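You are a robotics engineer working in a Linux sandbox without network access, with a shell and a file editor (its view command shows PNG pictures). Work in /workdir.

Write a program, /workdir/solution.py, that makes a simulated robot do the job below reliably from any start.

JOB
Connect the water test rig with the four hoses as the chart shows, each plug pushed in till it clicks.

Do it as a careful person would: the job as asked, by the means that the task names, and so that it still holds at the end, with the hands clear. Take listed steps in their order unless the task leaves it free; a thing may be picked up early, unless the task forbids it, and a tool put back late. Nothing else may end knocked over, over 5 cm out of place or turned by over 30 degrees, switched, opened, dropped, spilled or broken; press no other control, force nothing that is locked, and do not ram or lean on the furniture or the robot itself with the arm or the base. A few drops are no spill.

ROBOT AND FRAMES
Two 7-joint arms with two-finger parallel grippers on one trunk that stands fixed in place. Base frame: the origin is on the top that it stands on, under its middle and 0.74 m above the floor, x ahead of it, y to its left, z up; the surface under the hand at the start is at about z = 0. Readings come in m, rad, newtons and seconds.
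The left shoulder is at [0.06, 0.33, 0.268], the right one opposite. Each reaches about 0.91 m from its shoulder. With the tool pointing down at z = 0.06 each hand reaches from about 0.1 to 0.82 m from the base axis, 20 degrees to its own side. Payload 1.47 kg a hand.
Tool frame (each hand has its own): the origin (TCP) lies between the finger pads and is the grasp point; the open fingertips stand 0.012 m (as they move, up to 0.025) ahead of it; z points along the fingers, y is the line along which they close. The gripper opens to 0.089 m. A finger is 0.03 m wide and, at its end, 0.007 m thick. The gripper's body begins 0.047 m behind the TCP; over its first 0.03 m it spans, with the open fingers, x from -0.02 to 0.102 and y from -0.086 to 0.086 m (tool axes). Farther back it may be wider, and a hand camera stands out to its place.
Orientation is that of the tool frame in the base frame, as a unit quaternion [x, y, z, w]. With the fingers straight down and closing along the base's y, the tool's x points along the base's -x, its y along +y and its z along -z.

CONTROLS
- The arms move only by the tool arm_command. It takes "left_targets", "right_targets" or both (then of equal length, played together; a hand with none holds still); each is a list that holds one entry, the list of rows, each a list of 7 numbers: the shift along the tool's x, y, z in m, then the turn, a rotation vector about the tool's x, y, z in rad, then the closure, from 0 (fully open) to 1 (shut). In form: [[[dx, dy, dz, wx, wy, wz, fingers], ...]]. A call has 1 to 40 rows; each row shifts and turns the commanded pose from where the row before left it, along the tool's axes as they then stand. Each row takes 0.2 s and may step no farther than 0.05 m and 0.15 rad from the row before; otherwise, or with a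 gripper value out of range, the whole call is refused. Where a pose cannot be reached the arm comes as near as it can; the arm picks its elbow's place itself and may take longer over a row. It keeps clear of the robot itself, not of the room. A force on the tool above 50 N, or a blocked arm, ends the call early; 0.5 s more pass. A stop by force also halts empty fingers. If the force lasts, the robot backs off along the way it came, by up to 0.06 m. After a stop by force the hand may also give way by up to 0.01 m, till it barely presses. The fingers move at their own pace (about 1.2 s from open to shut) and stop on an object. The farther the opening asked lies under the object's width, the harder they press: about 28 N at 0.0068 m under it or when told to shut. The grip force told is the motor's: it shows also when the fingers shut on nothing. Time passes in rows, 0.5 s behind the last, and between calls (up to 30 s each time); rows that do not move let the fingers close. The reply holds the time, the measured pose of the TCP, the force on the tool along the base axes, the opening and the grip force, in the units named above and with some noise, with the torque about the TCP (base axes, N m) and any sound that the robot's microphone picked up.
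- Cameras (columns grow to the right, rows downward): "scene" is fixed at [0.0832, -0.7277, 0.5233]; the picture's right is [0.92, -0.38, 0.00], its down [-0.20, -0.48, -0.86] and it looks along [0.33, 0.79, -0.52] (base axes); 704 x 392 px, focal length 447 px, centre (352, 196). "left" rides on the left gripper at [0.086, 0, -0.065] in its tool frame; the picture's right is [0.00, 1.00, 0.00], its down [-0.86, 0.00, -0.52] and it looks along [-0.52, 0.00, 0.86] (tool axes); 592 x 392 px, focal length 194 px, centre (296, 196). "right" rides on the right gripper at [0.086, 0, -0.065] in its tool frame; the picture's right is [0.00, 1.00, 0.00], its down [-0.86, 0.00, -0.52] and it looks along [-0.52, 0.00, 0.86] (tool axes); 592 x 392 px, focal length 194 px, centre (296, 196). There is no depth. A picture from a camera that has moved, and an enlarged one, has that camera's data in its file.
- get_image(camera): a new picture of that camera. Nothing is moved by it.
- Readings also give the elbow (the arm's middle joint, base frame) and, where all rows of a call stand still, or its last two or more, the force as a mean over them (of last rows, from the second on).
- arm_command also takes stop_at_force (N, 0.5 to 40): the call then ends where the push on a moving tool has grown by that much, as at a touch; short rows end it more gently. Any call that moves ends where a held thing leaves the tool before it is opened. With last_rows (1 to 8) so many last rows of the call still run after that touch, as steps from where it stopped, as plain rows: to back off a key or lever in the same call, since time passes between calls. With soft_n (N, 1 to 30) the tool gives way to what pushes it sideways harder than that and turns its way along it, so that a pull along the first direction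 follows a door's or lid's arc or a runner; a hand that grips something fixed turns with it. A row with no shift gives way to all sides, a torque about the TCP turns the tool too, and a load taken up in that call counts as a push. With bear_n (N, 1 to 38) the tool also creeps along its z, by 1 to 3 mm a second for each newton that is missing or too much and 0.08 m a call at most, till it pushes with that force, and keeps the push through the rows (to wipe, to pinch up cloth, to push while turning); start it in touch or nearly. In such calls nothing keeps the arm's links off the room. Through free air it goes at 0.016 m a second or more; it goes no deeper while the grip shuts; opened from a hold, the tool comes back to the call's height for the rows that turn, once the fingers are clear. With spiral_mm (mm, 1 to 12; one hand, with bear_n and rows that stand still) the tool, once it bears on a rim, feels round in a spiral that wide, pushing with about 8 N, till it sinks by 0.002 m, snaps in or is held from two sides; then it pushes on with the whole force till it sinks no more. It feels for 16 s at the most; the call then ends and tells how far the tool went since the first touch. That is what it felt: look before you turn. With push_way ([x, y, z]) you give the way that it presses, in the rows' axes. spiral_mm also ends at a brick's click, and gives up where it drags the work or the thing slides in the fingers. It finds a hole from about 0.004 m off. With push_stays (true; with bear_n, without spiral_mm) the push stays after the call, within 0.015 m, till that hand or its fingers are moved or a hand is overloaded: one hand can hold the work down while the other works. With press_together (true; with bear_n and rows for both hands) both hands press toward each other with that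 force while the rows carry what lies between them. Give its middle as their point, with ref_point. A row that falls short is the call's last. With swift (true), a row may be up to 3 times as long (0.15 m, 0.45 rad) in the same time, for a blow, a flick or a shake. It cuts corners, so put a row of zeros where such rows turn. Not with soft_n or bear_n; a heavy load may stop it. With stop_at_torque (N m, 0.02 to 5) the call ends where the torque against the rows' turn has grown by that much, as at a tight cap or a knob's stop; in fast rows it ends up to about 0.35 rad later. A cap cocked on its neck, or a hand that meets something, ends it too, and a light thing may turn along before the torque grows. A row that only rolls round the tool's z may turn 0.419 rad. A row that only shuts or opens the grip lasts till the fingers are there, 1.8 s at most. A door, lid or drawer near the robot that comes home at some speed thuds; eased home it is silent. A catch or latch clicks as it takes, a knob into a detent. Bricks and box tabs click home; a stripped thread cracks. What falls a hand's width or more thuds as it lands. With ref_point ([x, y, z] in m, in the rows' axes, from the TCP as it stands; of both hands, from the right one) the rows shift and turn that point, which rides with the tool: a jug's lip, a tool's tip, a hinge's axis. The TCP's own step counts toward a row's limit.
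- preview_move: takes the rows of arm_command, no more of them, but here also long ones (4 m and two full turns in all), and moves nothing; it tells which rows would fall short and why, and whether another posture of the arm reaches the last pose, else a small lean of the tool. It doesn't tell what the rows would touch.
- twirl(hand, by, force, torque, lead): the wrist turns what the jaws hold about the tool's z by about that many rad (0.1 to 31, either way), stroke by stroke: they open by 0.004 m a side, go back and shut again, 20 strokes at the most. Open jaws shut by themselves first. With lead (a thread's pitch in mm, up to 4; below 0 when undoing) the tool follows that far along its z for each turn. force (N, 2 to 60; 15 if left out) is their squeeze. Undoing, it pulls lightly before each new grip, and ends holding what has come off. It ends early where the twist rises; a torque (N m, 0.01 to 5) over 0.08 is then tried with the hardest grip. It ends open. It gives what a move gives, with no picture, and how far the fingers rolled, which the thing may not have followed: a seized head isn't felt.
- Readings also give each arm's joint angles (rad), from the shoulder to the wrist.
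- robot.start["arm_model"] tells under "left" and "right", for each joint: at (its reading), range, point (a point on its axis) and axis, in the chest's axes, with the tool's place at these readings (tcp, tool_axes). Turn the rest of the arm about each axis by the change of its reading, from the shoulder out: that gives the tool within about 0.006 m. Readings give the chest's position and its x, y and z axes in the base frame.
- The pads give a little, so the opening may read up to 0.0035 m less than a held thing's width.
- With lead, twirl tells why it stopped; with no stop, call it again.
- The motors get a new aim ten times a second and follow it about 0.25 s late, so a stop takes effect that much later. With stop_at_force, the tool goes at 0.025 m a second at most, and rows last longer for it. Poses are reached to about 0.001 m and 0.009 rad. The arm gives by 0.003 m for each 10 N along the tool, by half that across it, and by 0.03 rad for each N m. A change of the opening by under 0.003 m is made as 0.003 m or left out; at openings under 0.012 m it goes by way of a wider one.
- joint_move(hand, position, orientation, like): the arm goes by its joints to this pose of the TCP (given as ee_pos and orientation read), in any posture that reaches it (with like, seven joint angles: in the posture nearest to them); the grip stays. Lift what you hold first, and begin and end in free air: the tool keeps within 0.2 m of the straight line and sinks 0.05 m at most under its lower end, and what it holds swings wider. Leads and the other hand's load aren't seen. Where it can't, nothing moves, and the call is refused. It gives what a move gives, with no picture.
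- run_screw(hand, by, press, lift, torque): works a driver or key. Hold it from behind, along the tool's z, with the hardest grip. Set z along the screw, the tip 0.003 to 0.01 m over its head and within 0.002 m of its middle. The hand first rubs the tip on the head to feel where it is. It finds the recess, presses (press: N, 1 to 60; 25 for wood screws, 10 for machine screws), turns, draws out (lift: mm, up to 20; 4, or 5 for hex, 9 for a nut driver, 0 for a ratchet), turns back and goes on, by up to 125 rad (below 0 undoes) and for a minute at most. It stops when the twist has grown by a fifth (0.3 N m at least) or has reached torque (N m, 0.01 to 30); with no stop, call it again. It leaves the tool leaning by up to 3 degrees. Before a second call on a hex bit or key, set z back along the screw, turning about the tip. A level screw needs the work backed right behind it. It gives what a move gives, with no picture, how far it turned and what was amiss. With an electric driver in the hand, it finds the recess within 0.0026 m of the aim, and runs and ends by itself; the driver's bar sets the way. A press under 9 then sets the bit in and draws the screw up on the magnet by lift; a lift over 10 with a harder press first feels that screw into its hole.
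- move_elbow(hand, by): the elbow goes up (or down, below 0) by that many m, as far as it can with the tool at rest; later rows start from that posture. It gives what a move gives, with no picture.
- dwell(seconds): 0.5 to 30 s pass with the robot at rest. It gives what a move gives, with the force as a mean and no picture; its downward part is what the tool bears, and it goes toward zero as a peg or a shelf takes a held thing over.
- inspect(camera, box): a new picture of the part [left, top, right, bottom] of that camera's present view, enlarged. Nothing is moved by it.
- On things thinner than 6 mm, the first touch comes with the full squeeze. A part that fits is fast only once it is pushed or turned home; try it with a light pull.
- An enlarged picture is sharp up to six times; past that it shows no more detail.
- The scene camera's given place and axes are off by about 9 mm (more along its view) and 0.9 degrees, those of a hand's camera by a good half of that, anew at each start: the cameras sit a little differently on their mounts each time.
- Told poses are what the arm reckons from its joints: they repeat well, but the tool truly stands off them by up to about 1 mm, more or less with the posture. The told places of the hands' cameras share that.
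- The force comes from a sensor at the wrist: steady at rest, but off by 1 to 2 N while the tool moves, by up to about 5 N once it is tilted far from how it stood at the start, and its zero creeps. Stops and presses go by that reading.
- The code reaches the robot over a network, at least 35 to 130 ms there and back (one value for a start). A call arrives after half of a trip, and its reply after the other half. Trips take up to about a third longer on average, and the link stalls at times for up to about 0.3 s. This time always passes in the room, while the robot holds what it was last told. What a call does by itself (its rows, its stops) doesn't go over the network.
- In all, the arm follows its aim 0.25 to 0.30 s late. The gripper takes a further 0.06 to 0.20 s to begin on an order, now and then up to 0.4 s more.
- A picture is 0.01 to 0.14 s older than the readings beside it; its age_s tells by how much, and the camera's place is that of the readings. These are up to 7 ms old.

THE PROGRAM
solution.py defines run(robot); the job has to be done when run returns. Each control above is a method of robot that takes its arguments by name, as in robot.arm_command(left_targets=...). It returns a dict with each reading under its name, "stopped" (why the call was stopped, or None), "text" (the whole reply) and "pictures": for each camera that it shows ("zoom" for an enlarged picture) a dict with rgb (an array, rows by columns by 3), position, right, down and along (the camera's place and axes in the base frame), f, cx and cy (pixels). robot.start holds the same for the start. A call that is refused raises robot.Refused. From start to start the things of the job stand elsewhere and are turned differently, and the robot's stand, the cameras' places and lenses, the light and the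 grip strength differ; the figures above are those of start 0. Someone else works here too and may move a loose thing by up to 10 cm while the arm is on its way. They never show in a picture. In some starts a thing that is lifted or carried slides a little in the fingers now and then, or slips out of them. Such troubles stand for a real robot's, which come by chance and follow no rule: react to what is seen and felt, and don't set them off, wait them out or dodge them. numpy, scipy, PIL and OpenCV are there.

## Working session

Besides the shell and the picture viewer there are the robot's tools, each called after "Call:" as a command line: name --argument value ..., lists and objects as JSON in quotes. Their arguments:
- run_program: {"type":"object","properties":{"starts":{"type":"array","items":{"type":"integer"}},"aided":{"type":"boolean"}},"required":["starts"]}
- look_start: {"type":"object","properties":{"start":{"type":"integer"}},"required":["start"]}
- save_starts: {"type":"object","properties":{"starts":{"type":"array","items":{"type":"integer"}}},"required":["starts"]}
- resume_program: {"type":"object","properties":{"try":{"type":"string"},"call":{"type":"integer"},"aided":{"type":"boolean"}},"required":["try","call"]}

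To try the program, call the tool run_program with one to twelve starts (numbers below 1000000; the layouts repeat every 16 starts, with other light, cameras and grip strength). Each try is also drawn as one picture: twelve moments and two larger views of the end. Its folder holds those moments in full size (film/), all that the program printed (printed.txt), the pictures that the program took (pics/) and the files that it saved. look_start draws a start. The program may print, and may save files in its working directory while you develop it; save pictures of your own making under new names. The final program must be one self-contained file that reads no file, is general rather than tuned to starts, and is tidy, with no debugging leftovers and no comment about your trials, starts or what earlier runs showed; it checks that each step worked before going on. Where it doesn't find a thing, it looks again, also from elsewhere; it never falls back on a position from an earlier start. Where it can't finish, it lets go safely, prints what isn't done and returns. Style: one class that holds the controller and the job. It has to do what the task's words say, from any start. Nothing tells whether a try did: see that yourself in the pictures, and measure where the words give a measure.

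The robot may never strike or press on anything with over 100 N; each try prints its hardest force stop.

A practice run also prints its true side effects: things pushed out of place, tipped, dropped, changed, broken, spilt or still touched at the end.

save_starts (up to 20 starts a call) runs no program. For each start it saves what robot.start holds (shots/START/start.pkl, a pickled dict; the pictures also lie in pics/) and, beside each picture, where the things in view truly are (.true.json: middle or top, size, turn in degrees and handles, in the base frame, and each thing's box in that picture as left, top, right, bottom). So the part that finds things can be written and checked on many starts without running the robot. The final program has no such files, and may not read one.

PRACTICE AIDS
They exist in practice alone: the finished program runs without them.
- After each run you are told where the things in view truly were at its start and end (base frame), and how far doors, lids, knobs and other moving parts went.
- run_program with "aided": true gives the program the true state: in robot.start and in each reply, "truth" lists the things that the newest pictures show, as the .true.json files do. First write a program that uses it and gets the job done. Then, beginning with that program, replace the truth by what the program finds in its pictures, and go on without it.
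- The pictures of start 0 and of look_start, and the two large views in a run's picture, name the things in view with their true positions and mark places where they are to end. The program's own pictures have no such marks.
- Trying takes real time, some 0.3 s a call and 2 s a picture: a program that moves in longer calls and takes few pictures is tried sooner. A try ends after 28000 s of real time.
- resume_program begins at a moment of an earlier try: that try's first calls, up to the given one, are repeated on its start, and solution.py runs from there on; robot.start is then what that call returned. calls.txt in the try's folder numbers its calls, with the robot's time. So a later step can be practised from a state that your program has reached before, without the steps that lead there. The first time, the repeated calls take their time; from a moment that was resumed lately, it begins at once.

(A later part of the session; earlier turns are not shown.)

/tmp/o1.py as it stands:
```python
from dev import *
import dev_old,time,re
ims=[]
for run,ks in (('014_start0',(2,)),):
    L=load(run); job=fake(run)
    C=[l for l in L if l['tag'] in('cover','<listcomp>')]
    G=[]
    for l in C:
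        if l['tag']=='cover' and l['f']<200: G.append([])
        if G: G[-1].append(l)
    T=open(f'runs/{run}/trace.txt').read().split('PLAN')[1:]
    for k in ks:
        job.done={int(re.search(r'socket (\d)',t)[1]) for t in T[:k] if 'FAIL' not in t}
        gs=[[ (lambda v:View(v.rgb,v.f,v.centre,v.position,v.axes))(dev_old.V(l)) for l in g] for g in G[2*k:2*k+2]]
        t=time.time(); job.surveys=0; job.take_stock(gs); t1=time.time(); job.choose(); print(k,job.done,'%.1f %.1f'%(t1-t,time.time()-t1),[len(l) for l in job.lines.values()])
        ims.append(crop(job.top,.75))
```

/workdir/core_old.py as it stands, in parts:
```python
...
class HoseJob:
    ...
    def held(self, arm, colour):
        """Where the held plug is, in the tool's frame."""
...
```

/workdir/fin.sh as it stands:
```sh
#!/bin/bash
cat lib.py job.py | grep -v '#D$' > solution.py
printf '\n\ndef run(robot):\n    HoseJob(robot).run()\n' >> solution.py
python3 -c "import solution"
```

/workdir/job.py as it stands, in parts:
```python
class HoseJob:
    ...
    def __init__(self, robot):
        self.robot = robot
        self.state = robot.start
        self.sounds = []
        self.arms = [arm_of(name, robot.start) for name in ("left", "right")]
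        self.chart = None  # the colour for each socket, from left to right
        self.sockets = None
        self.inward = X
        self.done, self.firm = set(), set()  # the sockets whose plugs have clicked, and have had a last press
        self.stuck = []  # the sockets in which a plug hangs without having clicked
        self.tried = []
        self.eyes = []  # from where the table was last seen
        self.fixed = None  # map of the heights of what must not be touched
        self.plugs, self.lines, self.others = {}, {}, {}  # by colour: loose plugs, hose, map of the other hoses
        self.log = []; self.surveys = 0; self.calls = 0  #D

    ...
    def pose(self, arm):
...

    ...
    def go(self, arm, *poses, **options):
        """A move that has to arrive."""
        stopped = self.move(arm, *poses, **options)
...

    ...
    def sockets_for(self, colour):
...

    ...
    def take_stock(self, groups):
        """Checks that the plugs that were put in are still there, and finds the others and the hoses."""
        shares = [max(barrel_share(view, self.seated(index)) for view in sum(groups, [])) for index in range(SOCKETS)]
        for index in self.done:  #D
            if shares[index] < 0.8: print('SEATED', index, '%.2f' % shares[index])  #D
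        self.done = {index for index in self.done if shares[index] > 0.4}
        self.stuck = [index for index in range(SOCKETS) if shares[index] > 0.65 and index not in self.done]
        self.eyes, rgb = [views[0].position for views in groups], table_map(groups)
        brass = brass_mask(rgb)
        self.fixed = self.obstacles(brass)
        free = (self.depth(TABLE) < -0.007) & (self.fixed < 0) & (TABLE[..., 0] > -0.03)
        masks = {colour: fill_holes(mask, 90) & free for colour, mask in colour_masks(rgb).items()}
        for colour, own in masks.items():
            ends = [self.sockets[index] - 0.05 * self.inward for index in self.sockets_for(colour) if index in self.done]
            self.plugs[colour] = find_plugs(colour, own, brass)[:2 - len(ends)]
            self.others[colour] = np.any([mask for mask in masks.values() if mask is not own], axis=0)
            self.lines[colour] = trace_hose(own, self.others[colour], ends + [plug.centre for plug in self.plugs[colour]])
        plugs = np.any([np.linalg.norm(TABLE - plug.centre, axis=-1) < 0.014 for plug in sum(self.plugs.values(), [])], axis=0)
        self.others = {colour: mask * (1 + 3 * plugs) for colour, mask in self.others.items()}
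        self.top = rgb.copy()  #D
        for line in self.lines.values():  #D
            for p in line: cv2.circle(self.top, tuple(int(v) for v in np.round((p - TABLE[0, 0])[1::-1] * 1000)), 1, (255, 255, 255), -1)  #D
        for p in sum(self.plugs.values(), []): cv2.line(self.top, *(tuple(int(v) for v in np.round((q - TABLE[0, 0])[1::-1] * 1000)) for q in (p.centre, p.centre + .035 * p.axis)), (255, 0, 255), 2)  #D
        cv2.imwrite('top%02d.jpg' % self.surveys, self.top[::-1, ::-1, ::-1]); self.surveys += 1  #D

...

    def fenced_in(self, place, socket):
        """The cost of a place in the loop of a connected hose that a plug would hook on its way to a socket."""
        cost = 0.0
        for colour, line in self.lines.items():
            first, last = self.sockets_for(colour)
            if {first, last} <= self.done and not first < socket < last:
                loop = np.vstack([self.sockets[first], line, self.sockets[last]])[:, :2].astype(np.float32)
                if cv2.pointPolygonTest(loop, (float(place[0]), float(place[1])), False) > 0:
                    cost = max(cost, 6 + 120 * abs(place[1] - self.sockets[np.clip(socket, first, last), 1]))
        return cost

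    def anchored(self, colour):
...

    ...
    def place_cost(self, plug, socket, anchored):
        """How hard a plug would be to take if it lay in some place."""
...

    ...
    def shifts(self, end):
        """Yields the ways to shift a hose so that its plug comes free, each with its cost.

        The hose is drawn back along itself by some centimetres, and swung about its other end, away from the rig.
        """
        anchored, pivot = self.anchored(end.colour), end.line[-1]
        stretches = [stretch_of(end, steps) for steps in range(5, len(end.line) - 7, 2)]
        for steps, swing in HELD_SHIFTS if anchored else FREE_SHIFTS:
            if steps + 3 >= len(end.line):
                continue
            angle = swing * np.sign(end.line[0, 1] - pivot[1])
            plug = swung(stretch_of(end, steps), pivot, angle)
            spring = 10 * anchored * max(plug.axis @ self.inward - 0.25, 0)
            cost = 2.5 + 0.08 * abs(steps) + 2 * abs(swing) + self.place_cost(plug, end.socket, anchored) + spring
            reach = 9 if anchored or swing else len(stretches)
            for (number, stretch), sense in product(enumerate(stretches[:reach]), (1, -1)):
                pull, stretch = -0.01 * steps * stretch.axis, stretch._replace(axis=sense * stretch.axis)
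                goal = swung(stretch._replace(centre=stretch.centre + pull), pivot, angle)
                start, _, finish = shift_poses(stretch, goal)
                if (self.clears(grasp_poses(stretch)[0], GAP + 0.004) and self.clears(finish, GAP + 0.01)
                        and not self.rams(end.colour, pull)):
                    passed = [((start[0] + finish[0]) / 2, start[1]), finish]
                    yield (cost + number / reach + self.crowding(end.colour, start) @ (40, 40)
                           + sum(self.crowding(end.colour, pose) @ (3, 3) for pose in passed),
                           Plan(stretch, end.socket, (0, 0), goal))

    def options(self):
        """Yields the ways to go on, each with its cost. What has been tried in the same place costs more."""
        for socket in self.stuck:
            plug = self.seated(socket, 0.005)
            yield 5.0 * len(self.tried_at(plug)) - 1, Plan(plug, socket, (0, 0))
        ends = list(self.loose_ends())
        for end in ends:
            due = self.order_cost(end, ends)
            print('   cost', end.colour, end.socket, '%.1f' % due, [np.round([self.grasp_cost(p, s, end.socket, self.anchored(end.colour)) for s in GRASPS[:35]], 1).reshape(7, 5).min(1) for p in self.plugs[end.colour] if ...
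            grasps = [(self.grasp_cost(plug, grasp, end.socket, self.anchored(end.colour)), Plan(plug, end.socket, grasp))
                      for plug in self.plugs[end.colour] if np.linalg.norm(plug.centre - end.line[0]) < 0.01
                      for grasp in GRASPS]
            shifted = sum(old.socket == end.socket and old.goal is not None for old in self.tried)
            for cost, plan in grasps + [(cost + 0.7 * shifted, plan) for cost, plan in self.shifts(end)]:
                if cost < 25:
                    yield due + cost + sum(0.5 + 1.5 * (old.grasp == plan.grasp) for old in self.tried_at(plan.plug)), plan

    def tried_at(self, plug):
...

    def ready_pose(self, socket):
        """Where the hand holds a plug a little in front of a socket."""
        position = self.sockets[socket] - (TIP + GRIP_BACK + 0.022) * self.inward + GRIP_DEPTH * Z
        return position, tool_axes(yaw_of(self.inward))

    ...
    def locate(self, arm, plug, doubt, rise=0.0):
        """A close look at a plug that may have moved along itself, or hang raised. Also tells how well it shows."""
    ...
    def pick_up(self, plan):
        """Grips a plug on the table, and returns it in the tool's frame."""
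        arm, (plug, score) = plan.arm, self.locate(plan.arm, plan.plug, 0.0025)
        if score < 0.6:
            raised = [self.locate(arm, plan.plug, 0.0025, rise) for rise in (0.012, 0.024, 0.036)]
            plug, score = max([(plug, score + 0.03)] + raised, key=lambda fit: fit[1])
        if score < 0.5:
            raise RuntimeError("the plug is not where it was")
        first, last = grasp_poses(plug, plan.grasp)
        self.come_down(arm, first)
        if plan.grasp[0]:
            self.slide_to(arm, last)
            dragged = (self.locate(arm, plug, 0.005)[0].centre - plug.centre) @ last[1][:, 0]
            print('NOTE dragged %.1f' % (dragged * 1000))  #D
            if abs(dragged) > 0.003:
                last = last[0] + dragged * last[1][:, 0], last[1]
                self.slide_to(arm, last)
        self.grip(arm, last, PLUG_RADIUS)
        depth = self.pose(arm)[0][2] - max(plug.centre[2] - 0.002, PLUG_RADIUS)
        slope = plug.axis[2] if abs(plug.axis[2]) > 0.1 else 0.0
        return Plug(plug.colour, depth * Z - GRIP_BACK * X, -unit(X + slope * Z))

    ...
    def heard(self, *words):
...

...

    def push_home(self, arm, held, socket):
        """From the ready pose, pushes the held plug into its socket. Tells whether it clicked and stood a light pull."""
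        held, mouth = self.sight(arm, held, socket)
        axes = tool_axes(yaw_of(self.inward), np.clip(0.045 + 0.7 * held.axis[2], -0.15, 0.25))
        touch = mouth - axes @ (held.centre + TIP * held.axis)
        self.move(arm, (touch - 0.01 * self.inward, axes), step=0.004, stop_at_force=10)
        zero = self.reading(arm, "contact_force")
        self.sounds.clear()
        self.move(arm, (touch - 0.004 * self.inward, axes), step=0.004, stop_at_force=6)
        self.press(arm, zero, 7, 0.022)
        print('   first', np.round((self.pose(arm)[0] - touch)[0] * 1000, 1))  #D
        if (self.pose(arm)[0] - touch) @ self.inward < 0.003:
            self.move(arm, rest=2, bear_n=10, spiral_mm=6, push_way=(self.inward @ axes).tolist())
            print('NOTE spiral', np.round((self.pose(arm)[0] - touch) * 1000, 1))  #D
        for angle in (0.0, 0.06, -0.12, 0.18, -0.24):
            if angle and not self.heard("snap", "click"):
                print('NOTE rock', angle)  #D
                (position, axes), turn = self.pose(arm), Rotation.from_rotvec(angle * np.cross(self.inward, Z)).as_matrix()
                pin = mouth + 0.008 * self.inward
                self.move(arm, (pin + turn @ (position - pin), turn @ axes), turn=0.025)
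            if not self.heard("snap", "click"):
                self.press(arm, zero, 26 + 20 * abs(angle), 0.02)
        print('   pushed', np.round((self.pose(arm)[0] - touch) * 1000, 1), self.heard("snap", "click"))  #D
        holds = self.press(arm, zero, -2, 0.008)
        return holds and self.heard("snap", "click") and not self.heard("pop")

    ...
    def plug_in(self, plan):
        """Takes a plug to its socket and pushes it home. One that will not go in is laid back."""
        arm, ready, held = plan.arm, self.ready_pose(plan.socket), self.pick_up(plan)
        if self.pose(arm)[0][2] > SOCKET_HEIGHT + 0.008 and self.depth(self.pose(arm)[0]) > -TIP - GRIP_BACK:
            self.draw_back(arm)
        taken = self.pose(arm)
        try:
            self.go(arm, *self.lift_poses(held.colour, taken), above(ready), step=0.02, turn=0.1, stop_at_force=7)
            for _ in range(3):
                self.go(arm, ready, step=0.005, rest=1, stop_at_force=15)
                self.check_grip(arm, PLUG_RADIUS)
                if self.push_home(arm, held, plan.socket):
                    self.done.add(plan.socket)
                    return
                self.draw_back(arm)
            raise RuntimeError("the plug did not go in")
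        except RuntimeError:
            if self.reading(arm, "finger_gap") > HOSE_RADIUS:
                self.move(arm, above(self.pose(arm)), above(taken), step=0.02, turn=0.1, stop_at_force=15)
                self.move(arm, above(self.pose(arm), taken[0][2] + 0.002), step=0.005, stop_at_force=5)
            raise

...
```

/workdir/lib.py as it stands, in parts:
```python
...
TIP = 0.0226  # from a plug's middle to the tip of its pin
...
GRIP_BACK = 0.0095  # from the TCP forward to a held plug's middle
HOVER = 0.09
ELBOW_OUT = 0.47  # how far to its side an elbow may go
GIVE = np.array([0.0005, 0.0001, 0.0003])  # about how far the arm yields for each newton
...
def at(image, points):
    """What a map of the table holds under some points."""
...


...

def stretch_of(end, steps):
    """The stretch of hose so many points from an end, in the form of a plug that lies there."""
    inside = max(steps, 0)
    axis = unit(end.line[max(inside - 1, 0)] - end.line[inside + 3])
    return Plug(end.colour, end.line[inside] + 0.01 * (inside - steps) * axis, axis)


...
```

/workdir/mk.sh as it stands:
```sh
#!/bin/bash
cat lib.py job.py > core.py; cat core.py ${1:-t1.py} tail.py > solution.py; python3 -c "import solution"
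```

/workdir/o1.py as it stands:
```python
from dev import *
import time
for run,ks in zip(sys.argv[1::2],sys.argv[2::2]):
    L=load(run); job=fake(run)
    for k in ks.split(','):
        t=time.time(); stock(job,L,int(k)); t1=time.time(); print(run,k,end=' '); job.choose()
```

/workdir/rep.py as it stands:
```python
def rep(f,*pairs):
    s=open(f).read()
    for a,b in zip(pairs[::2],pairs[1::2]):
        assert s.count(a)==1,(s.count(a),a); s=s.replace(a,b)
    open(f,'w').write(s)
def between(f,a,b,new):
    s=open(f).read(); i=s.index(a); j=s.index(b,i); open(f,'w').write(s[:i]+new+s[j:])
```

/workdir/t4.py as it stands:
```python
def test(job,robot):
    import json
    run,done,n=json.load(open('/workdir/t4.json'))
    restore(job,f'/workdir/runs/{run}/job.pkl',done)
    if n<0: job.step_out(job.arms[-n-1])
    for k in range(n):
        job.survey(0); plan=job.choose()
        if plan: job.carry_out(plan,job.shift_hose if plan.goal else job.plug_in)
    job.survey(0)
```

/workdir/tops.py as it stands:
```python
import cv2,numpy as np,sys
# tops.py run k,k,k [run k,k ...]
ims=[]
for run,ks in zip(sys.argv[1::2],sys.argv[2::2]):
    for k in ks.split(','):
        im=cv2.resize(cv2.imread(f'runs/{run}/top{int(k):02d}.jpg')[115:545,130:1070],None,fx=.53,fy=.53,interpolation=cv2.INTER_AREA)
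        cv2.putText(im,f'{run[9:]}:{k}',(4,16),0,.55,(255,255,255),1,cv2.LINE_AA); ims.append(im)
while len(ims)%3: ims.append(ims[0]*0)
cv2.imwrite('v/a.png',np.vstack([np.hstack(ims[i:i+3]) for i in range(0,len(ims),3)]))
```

```bash
cd /workdir && grep -h "NOTE spiral" runs/03[256]*/trace.txt | tr -d '[]' | awk '{printf "%s,%s  ", $4,$5}'; echo; cat > e.py <<'E'
from rep import *
rep('job.py','''    def push_home(self, arm, held, socket):
        """From the ready pose, pushes the held plug into its socket. Tells whether it clicked and stood a light pull."""
''','''    def push_home(self, arm, held, socket, feel):
        """From the ready pose, pushes the held plug into its socket. Tells whether it clicked and stood a light pull.

        Where the pin stops early, or with feel, the hand feels round for the mouth. A plug that binds is rocked.
        """
''','''        touch = mouth - axes @ (held.centre + TIP * held.axis)
''','''        touch = mouth + SAG * Z - axes @ (held.centre + TIP * held.axis)
''','''        if (self.pose(arm)[0] - touch) @ self.inward < 0.003:
''','''        if not self.heard("snap", "click") and (feel or (self.pose(arm)[0] - touch) @ self.inward < 0.0048):
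''','''            for _ in range(3):
                self.go(arm, ready''','''            for attempt in range(3):
                self.go(arm, ready''','''self.push_home(arm, held, plan.socket):''','''self.push_home(arm, held, plan.socket, attempt > 0):''',
'''    def fenced_in(self, place, socket):
        """The cost of a place in the loop of a connected hose that a plug would hook on its way to a socket."""
        cost = 0.0
        for colour, line in self.lines.items():
            first, last = self.sockets_for(colour)
            if {first, last} <= self.done and not first < socket < last:
                loop = np.vstack([self.sockets[first], line, self.sockets[last]])[:, :2].astype(np.float32)
''','''    def fenced_in(self, place, socket):
        """The cost of a place in the loop of a connected hose that a plug would hook on its way to a socket."""
        cost = 0.0
        for colour in self.lines.keys() - self.beneath[self.chart[socket]]:
            first, last = self.sockets_for(colour)
            if {first, last} <= self.done and not first < socket < last:
                loop = np.vstack([self.sockets[first], self.lines[colour], self.sockets[last]])[:, :2].astype(np.float32)
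''','''        self.log = []; self.surveys''','''        self.beneath = {}  # by colour: the other hoses that it crosses on top
        self.log = []; self.surveys''',
'''        self.top = rgb.copy()  #D
''','''        self.beneath = {upper: {lower for lower in masks if lies_over(upper, lower, self.lines, masks)} for upper in masks}
        print('   cost beneath', self.beneath)  #D
        self.top = rgb.copy()  #D
''',
'''                    yield due + cost + sum(0.5 + 1.5 * (old.grasp == plan.grasp) for old in self.tried_at(plan.plug)), plan
''','''                    yield due + cost + self.repeat_cost(plan), plan
''','''    def ready_pose(self, socket):
''','''    def repeat_cost(self, plan):
        """What has been tried in the same place costs more, and the more so the more alike it was."""
        return sum(0.5 + 1.5 * (np.sign(old.grasp[0]) == np.sign(plan.grasp[0])) + (old.grasp == plan.grasp)
                   for old in self.tried_at(plan.plug))

    def ready_pose(self, socket):
''','''        """Yields the ways to go on, each with its cost. What has been tried in the same place costs more."""
''','''        """Yields the ways to go on, each with its cost."""
''')
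rep('lib.py','''HOVER = 0.09
''','''SAG = 0.0007  # how far a held plug's pin hangs under where it is seen
HOVER = 0.09
''','''def stretch_of(end, steps):
''','''def lies_over(upper, lower, lines, masks):
    """Whether the hose of one colour crosses that of another, and does so on top wherever they meet."""
    points, others = (np.linspace(lines[colour][:-1], lines[colour][1:], 10).reshape(-1, 3) for colour in (upper, lower))
    shared = points[cKDTree(others).query(points)[0] < 0.002]
    return at(masks[upper], shared).sum() > 4 * at(masks[lower], shared).sum()


def stretch_of(end, steps):
''')
E
python3 e.py; ./mk.sh; python3 o1.py 036_start90 6,8,10,13,15 036_start77 5,8 | grep -E "PLAN|beneath"; grep PLAN runs/036_start90/trace.txt | sed -n 7p
```

```text
0.1,0.8  -0.8,-2.1  2.5,8.1  -0.3,1.7  -1.7,-0.1  -3.2,-3.3  -0.7,2.  0.1,-0.5  1.3,1.2  0.2,1.4  -0.2,0.7  -0.2,1.1  -0.3,2.8  0.2,1.  -0.,2.7  -0.7,1.9  -0.1,1.  -0.,0.8  0.1,1.1  -1.3,-0.1  -0.9,8.2  -0.7,2.3  
   cost beneath {'red': set(), 'yellow': {'blue'}, 'green': set(), 'blue': {'red'}}
PLAN red [182 106 78] socket 5 comb50  L cost 2.4 call 0
   cost beneath {'red': set(), 'yellow': {'red', 'blue'}, 'green': set(), 'blue': {'red'}}
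PLAN red [192 111 87] socket 5 comb50 lean-0.22 R cost 4.6 call 0
   cost beneath {'red': {'blue'}, 'yellow': {'blue'}, 'green': set(), 'blue': set()}
PLAN red [195 92 72] socket 5 comb35 lean-0.07 L cost 2.2 call 0
   cost beneath {'red': set(), 'yellow': {'blue'}, 'green': set(), 'blue': set()}
PLAN red [192 82 67] socket 5 comb35  L cost 1.7 call 0
   cost beneath {'red': {'blue'}, 'yellow': {'blue'}, 'green': set(), 'blue': {'red'}}
PLAN red [194 81 68] socket 5 comb35 lean-0.07 R cost 2.1 call 0
   cost beneath {'red': set(), 'yellow': set(), 'green': set(), 'blue': {'red', 'yellow'}}
PLAN red [259 108 80] socket 5 comb50 lean-0.22 L cost 12.1 call 0
   cost beneath {'red': {'green', 'yellow'}, 'yellow': set(), 'green': set(), 'blue': {'yellow'}}
PLAN red [255 22 42] socket 5 comb50 lean-0.07 R cost 4.5 call 0
PLAN red [182 106 78] socket 5 comb50  L cost 2.4 call 322
```

```bash
cd /workdir && cat > e.py <<'E'
from rep import *
rep('job.py','''        for colour in self.lines.keys() - self.beneath[self.chart[socket]]:
''','''        for colour, line in self.lines.items():
''','''[self.sockets[first], self.lines[colour], self.sockets[last]]''','''[self.sockets[first], line, self.sockets[last]]''',
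'''        self.beneath = {}  # by colour: the other hoses that it crosses on top
''','','''        self.beneath = {upper: {lower for lower in masks if lies_over(upper, lower, self.lines, masks)} for upper in masks}
        print('   cost beneath', self.beneath)  #D
''','',
'''        The hose is drawn back along itself by some centimetres, and swung about its other end, away from the rig.
''','''        The hose is drawn back along itself by some centimetres, and swung about its other end, away from the rig.
        Small shifts come first, large ones where those did not help.
''','''        anchored, pivot = self.anchored(end.colour), end.line[-1]
''','''        anchored, pivot = self.anchored(end.colour), end.line[-1]
        shifted = sum(old.socket == end.socket and old.goal is not None for old in self.tried)
''','''            spring = 10 * anchored * max(plug.axis @ self.inward - 0.25, 0)
            cost = 2.5 + 0.08 * abs(steps) + 2 * abs(swing) + self.place_cost(plug, end.socket, anchored) + spring
''','''            size, spring = 0.08 * abs(steps) + 2 * abs(swing), 10 * anchored * max(plug.axis @ self.inward - 0.25, 0)
            cost = 2.5 + size + shifted * (1.5 - size) + self.place_cost(plug, end.socket, anchored) + spring
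''','''            shifted = sum(old.socket == end.socket and old.goal is not None for old in self.tried)
            for cost, plan in grasps + [(cost + 0.7 * shifted, plan) for cost, plan in self.shifts(end)]:
''','''            for cost, plan in grasps + list(self.shifts(end)):
''',
'''            dragged = (self.locate(arm, plug, 0.005)[0].centre - plug.centre) @ last[1][:, 0]
''','''            dragged = (self.locate(arm, plug, 0.005)[0].centre - plug.centre) @ last[1][:, 0]
''')
between('lib.py','def lies_over','def stretch_of','')
E
python3 e.py; echo '["036_start90",[0,2,3,6,7],6]' > t4.json; ./mk.sh t4.py; grep -E "^ +31[0-4] " runs/036_start90/trace.txt | cut -c1-90
```

```text
    310 410.3 r move 1 [] err [0.8 0.1 0.4] [0.3031, -0.2581, 0.055] F [2.8, 0.1, -1.4] ga
    311 411.5 r move 1 [] err [-1.6 -0.4 -0.3] [0.3015, -0.2585, 0.0547] F [-0.2, -0.6, 0.
    312 422.4 r move 14 [5] err [-0.2  0.3  0.9] [0.1898, -0.1097, 0.1209] F [-0.1, -0.7, 
    313 426.0 r swing [0.1895, -0.1105, 0.1201] F [0.0, -0.6, 0.1] gap 0.0256 J [ 1.04 -0.
    314 427.9 l swing [0.3001, 0.1896, 0.36] F [-0.1, 0.0, -1.2] gap 0.0888 J [ 1.44 -0.44
```

Call:
resume_program --try "036_start90" --call 322

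```text
start 90: the program ran to its end; ended at 797 s after 204 calls; force stops 0; side effects: none; picture: runs/037_start90/film.png
truly, at the start (base frame, m): blue hose middle [0.239, 0.027, 0.004]; blue hose plug middle [0.24, 0.251, 0.008], turned -178.0 degrees; blue hose plug middle [0.237, -0.198, 0.008], turned 4.0 degrees; green hose middle [0.128, 0.033, 0.004]; green hose plug middle [0.158, 0.255, 0.008], turned 174.0 degrees; green hose plug middle [0.098, -0.19, 0.008], turned 171.0 degrees; yellow hose middle [0.286, 0.004, 0.004]; yellow hose plug middle [0.283, 0.228, 0.008], turned -177.0 degrees; yellow hose plug middle [0.289, -0.221, 0.008], turned 5.0 degrees; red hose middle [0.205, 0.082, 0.004]; red hose plug middle [0.208, 0.306, 0.008], turned -30.0 degrees; red hose plug middle [0.203, -0.143, 0.008], turned 4.0 degrees; hose chart middle [0.547, 0.075, 0.133], turned -89.0 degrees; display module middle [0.257, -0.397, 0.015], turned -90.0 degrees; blue button middle [0.193, -0.37, 0.019], turned -90.0 degrees
truly, at the end (base frame, m): blue hose middle [0.212, 0.15, 0.018]; blue hose plug middle [0.315, 0.272, 0.038], turned 165.0 degrees; blue hose plug middle [0.315, 0.028, 0.038], turned -97.0 degrees; green hose middle [0.207, 0.077, 0.022]; green hose plug middle [0.315, 0.188, 0.038], turned 135.0 degrees; green hose plug middle [0.315, -0.032, 0.037], turned -97.0 degrees; yellow hose middle [0.222, -0.044, 0.022]; yellow hose plug middle [0.315, 0.101, 0.038], turned -142.0 degrees; yellow hose plug middle [0.315, -0.187, 0.038], turned 90.0 degrees; red hose middle [0.201, -0.182, 0.019]; red hose plug middle [0.315, -0.108, 0.037], turned 109.0 degrees; red hose plug middle [0.315, -0.258, 0.038], turned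 122.0 degrees; hose chart middle [0.547, 0.075, 0.133], turned -89.0 degrees; blue button middle [0.193, -0.37, 0.019], turned -90.0 degrees; display module middle [0.257, -0.397, 0.015], turned -90.0 degrees; red button middle [0.193, -0.415, 0.019], turned -90.0 degrees
```

```bash
cd /workdir && ./mk.sh; ALL=1 python3 tr.py runs/037*; python3 tops.py 037_start90 0,1,2,3,4,5
```

```text
== 037_start90
0 red [182 106 78] S5 comb50 L c2.5 @8 dragged -14.2 h3,19 FAIL the plug does not sit well in the fingers
 1 red [165 100 91] S5 Rf c2.8 @37 down1,0,5 h-11,21 f9.4 p15.3
 2 green [122 71 96] [135 -58 96] S1 L c14.9 @80
 3 green [97 122 106] S1 L c11.5 @100 h-11,18 f7.7 p13.1
 4 green [68 -86 76] [112 -113 85] S4 L c3.0 @140
 5 green [103 -161 -99] S4 lean-0.07 Rf c0.4 @160 h-11,21 f8.2 p14.5
 
```

View /workdir/v/a.png

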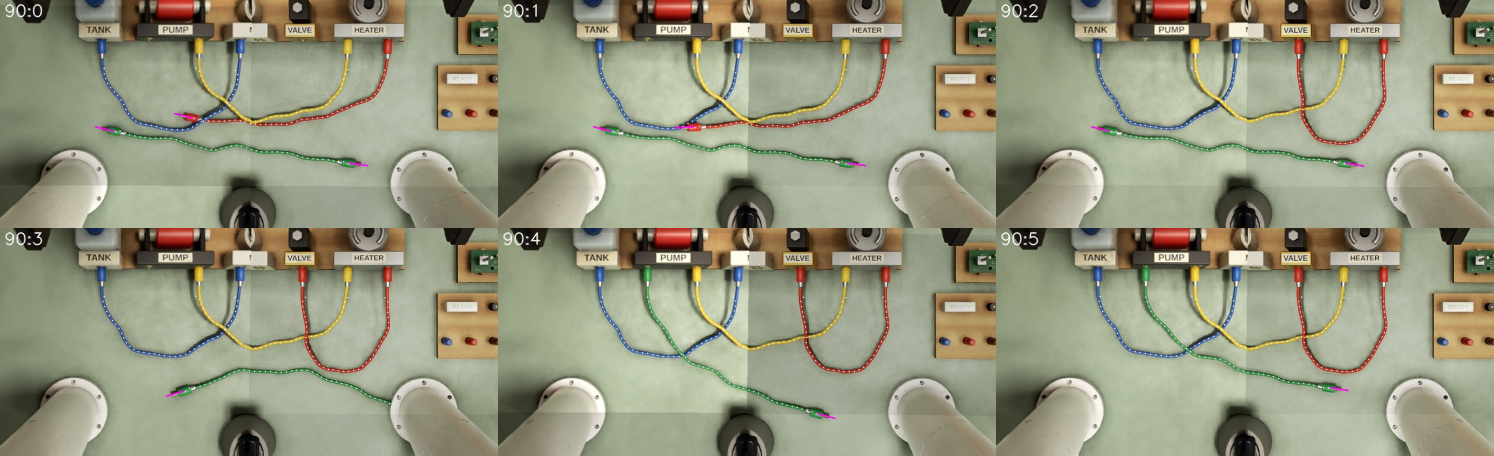

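```bash
cd /workdir && ./fin.sh; awk 'length>120{print NR": "$0}' solution.py; cat > lint.py <<'E'
import ast,re,collections
src=open('solution.py').read(); t=ast.parse(src)
names=collections.Counter(n.id for n in ast.walk(t) if isinstance(n,ast.Name) and isinstance(n.ctx,ast.Load))
attrs=collections.Counter(n.attr for n in ast.walk(t) if isinstance(n,ast.Attribute) and isinstance(n.ctx,ast.Load))
for n in ast.walk(t):
    if isinstance(n,(ast.Import,ast.ImportFrom)):
        for a in n.names:
            if not names[a.asname or a.name]: print('unused import',a.name)
    if isinstance(n,ast.FunctionDef):
        if not names[n.name] and not attrs[n.name]: print('unused def',n.name)
        loads={m.id for m in ast.walk(n) if isinstance(m,ast.Name) and isinstance(m.ctx,ast.Load)}
        for m in ast.walk(n):
            if isinstance(m,ast.Name) and isinstance(m.ctx,ast.Store) and m.id not in loads and m.id!='_': print('unused local',n.name,m.id)
        for a in n.args.args:
            if a.arg not in loads: print('unused arg',n.name,a.arg)
    if isinstance(n,ast.Attribute) and isinstance(n.ctx,ast.Store) and not attrs[n.attr]: print('unused attr',n.attr)
for n in t.body:
    if isinstance(n,ast.Assign):
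        for m in ast.walk(n.targets[0]):
            if isinstance(m,ast.Name) and not names[m.id]: print('unused const',m.id)
print([l.strip() for l in src.split('\n') if re.search(r'print\(|open\(|imwrite|pickle',l)])
E
python3 lint.py; sed -n 100,103p runs/036_start90/calls.txt | cut -c1-300; tail -5 runs/032_start57/printed.txt; grep -n -i -E "leant|blocked" runs/032_start57/calls.txt | cut -c1-200
```

```text
88:     along, across = (np.linspace(low, high, int((high - low) / 1000 / step) + 2) / 1000 for low, high in (along, across))
439:         correction=np.zeros(6), sockets=None, station=(np.array([0.19, side * 0.11, 0.12]), tool_axes(side * 0.6)), closure=0.0)
604:             for place in socket_row([self.look(arm, [0.37, y + side, SOCKET_HEIGHT], 2.6) for side in (0.4, 0.0, -0.4)]):
685:             ends = [self.sockets[index] - 0.05 * self.inward for index in self.sockets_for(colour) if index in self.done]
688:             self.lines[colour] = trace_hose(own, self.others[colour], ends + [plug.centre for plug in self.plugs[colour]])
689:         plugs = np.any([np.linalg.norm(TABLE - plug.centre, axis=-1) < 0.014 for plug in sum(self.plugs.values(), [])], axis=0)
736:         return not self.anchored(colour) and np.any(at(self.fixed, way + patch((-15, 15), (0, 6), 0.006)) == BOARD_HEIGHT)
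787:         return (np.interp(-self.depth(end.line).mean(), (0, 0.08, 0.4), (2, 7.4, 17)) + 20 * push + 80 * max(push - 0.04, 0)
827:             grasps = [(self.grasp_cost(plug, grasp, end.socket, self.anchored(end.colour)), Plan(plug, end.socket, grasp))
909:         return fit_plug(self.look(arm, plug.centre, 3.5), plug, shifts, np.array([0.08 * across, (0.05 + 5 * rise) * Z]))
953:         """From one standpoint, finds both the held plug (given and returned in the tool's frame) and the socket's mouth."""
1008:                 (position, axes), turn = self.pose(arm), Rotation.from_rotvec(angle * np.cross(self.inward, Z)).as_matrix()
unused def __init__
unused local choose cost
['print(f"{plan.plug.colour} hose: {failure}; looking again")', 'print("All eight plugs are in as the chart shows.")', 'print(f"Not done: {failure}. Not connected, counted from the left: {\', \'.join(missing)}.")']
100 77.5 s arm_command
101 78.3 s arm_command
102 79.7 s arm_command
103 86.0 s arm_command
```

```bash
cd /workdir && ./fin.sh; awk 'length>120 {print FILENAME": "FNR": "length}' solution.py; wc -l solution.py lib.py job.py; cat fin.sh; cat mk.sh
```

```text
solution.py: 88: 121
solution.py: 439: 128
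solution.py: 604: 121
solution.py: 685: 121
solution.py: 688: 122
solution.py: 689: 127
solution.py: 736: 122
solution.py: 787: 124
solution.py: 827: 122
solution.py: 909: 121
solution.py: 953: 124
solution.py: 1008: 123
  1113 solution.py
   498 lib.py
   656 job.py
  2267 total
#!/bin/bash
cat lib.py job.py | grep -v '#D$' > solution.py
printf '\n\ndef run(robot):\n    HoseJob(robot).run()\n' >> solution.py
python3 -c "import solution"
#!/bin/bash
cat lib.py job.py > core.py; cat core.py ${1:-t1.py} tail.py > solution.py; python3 -c "import solution"
```

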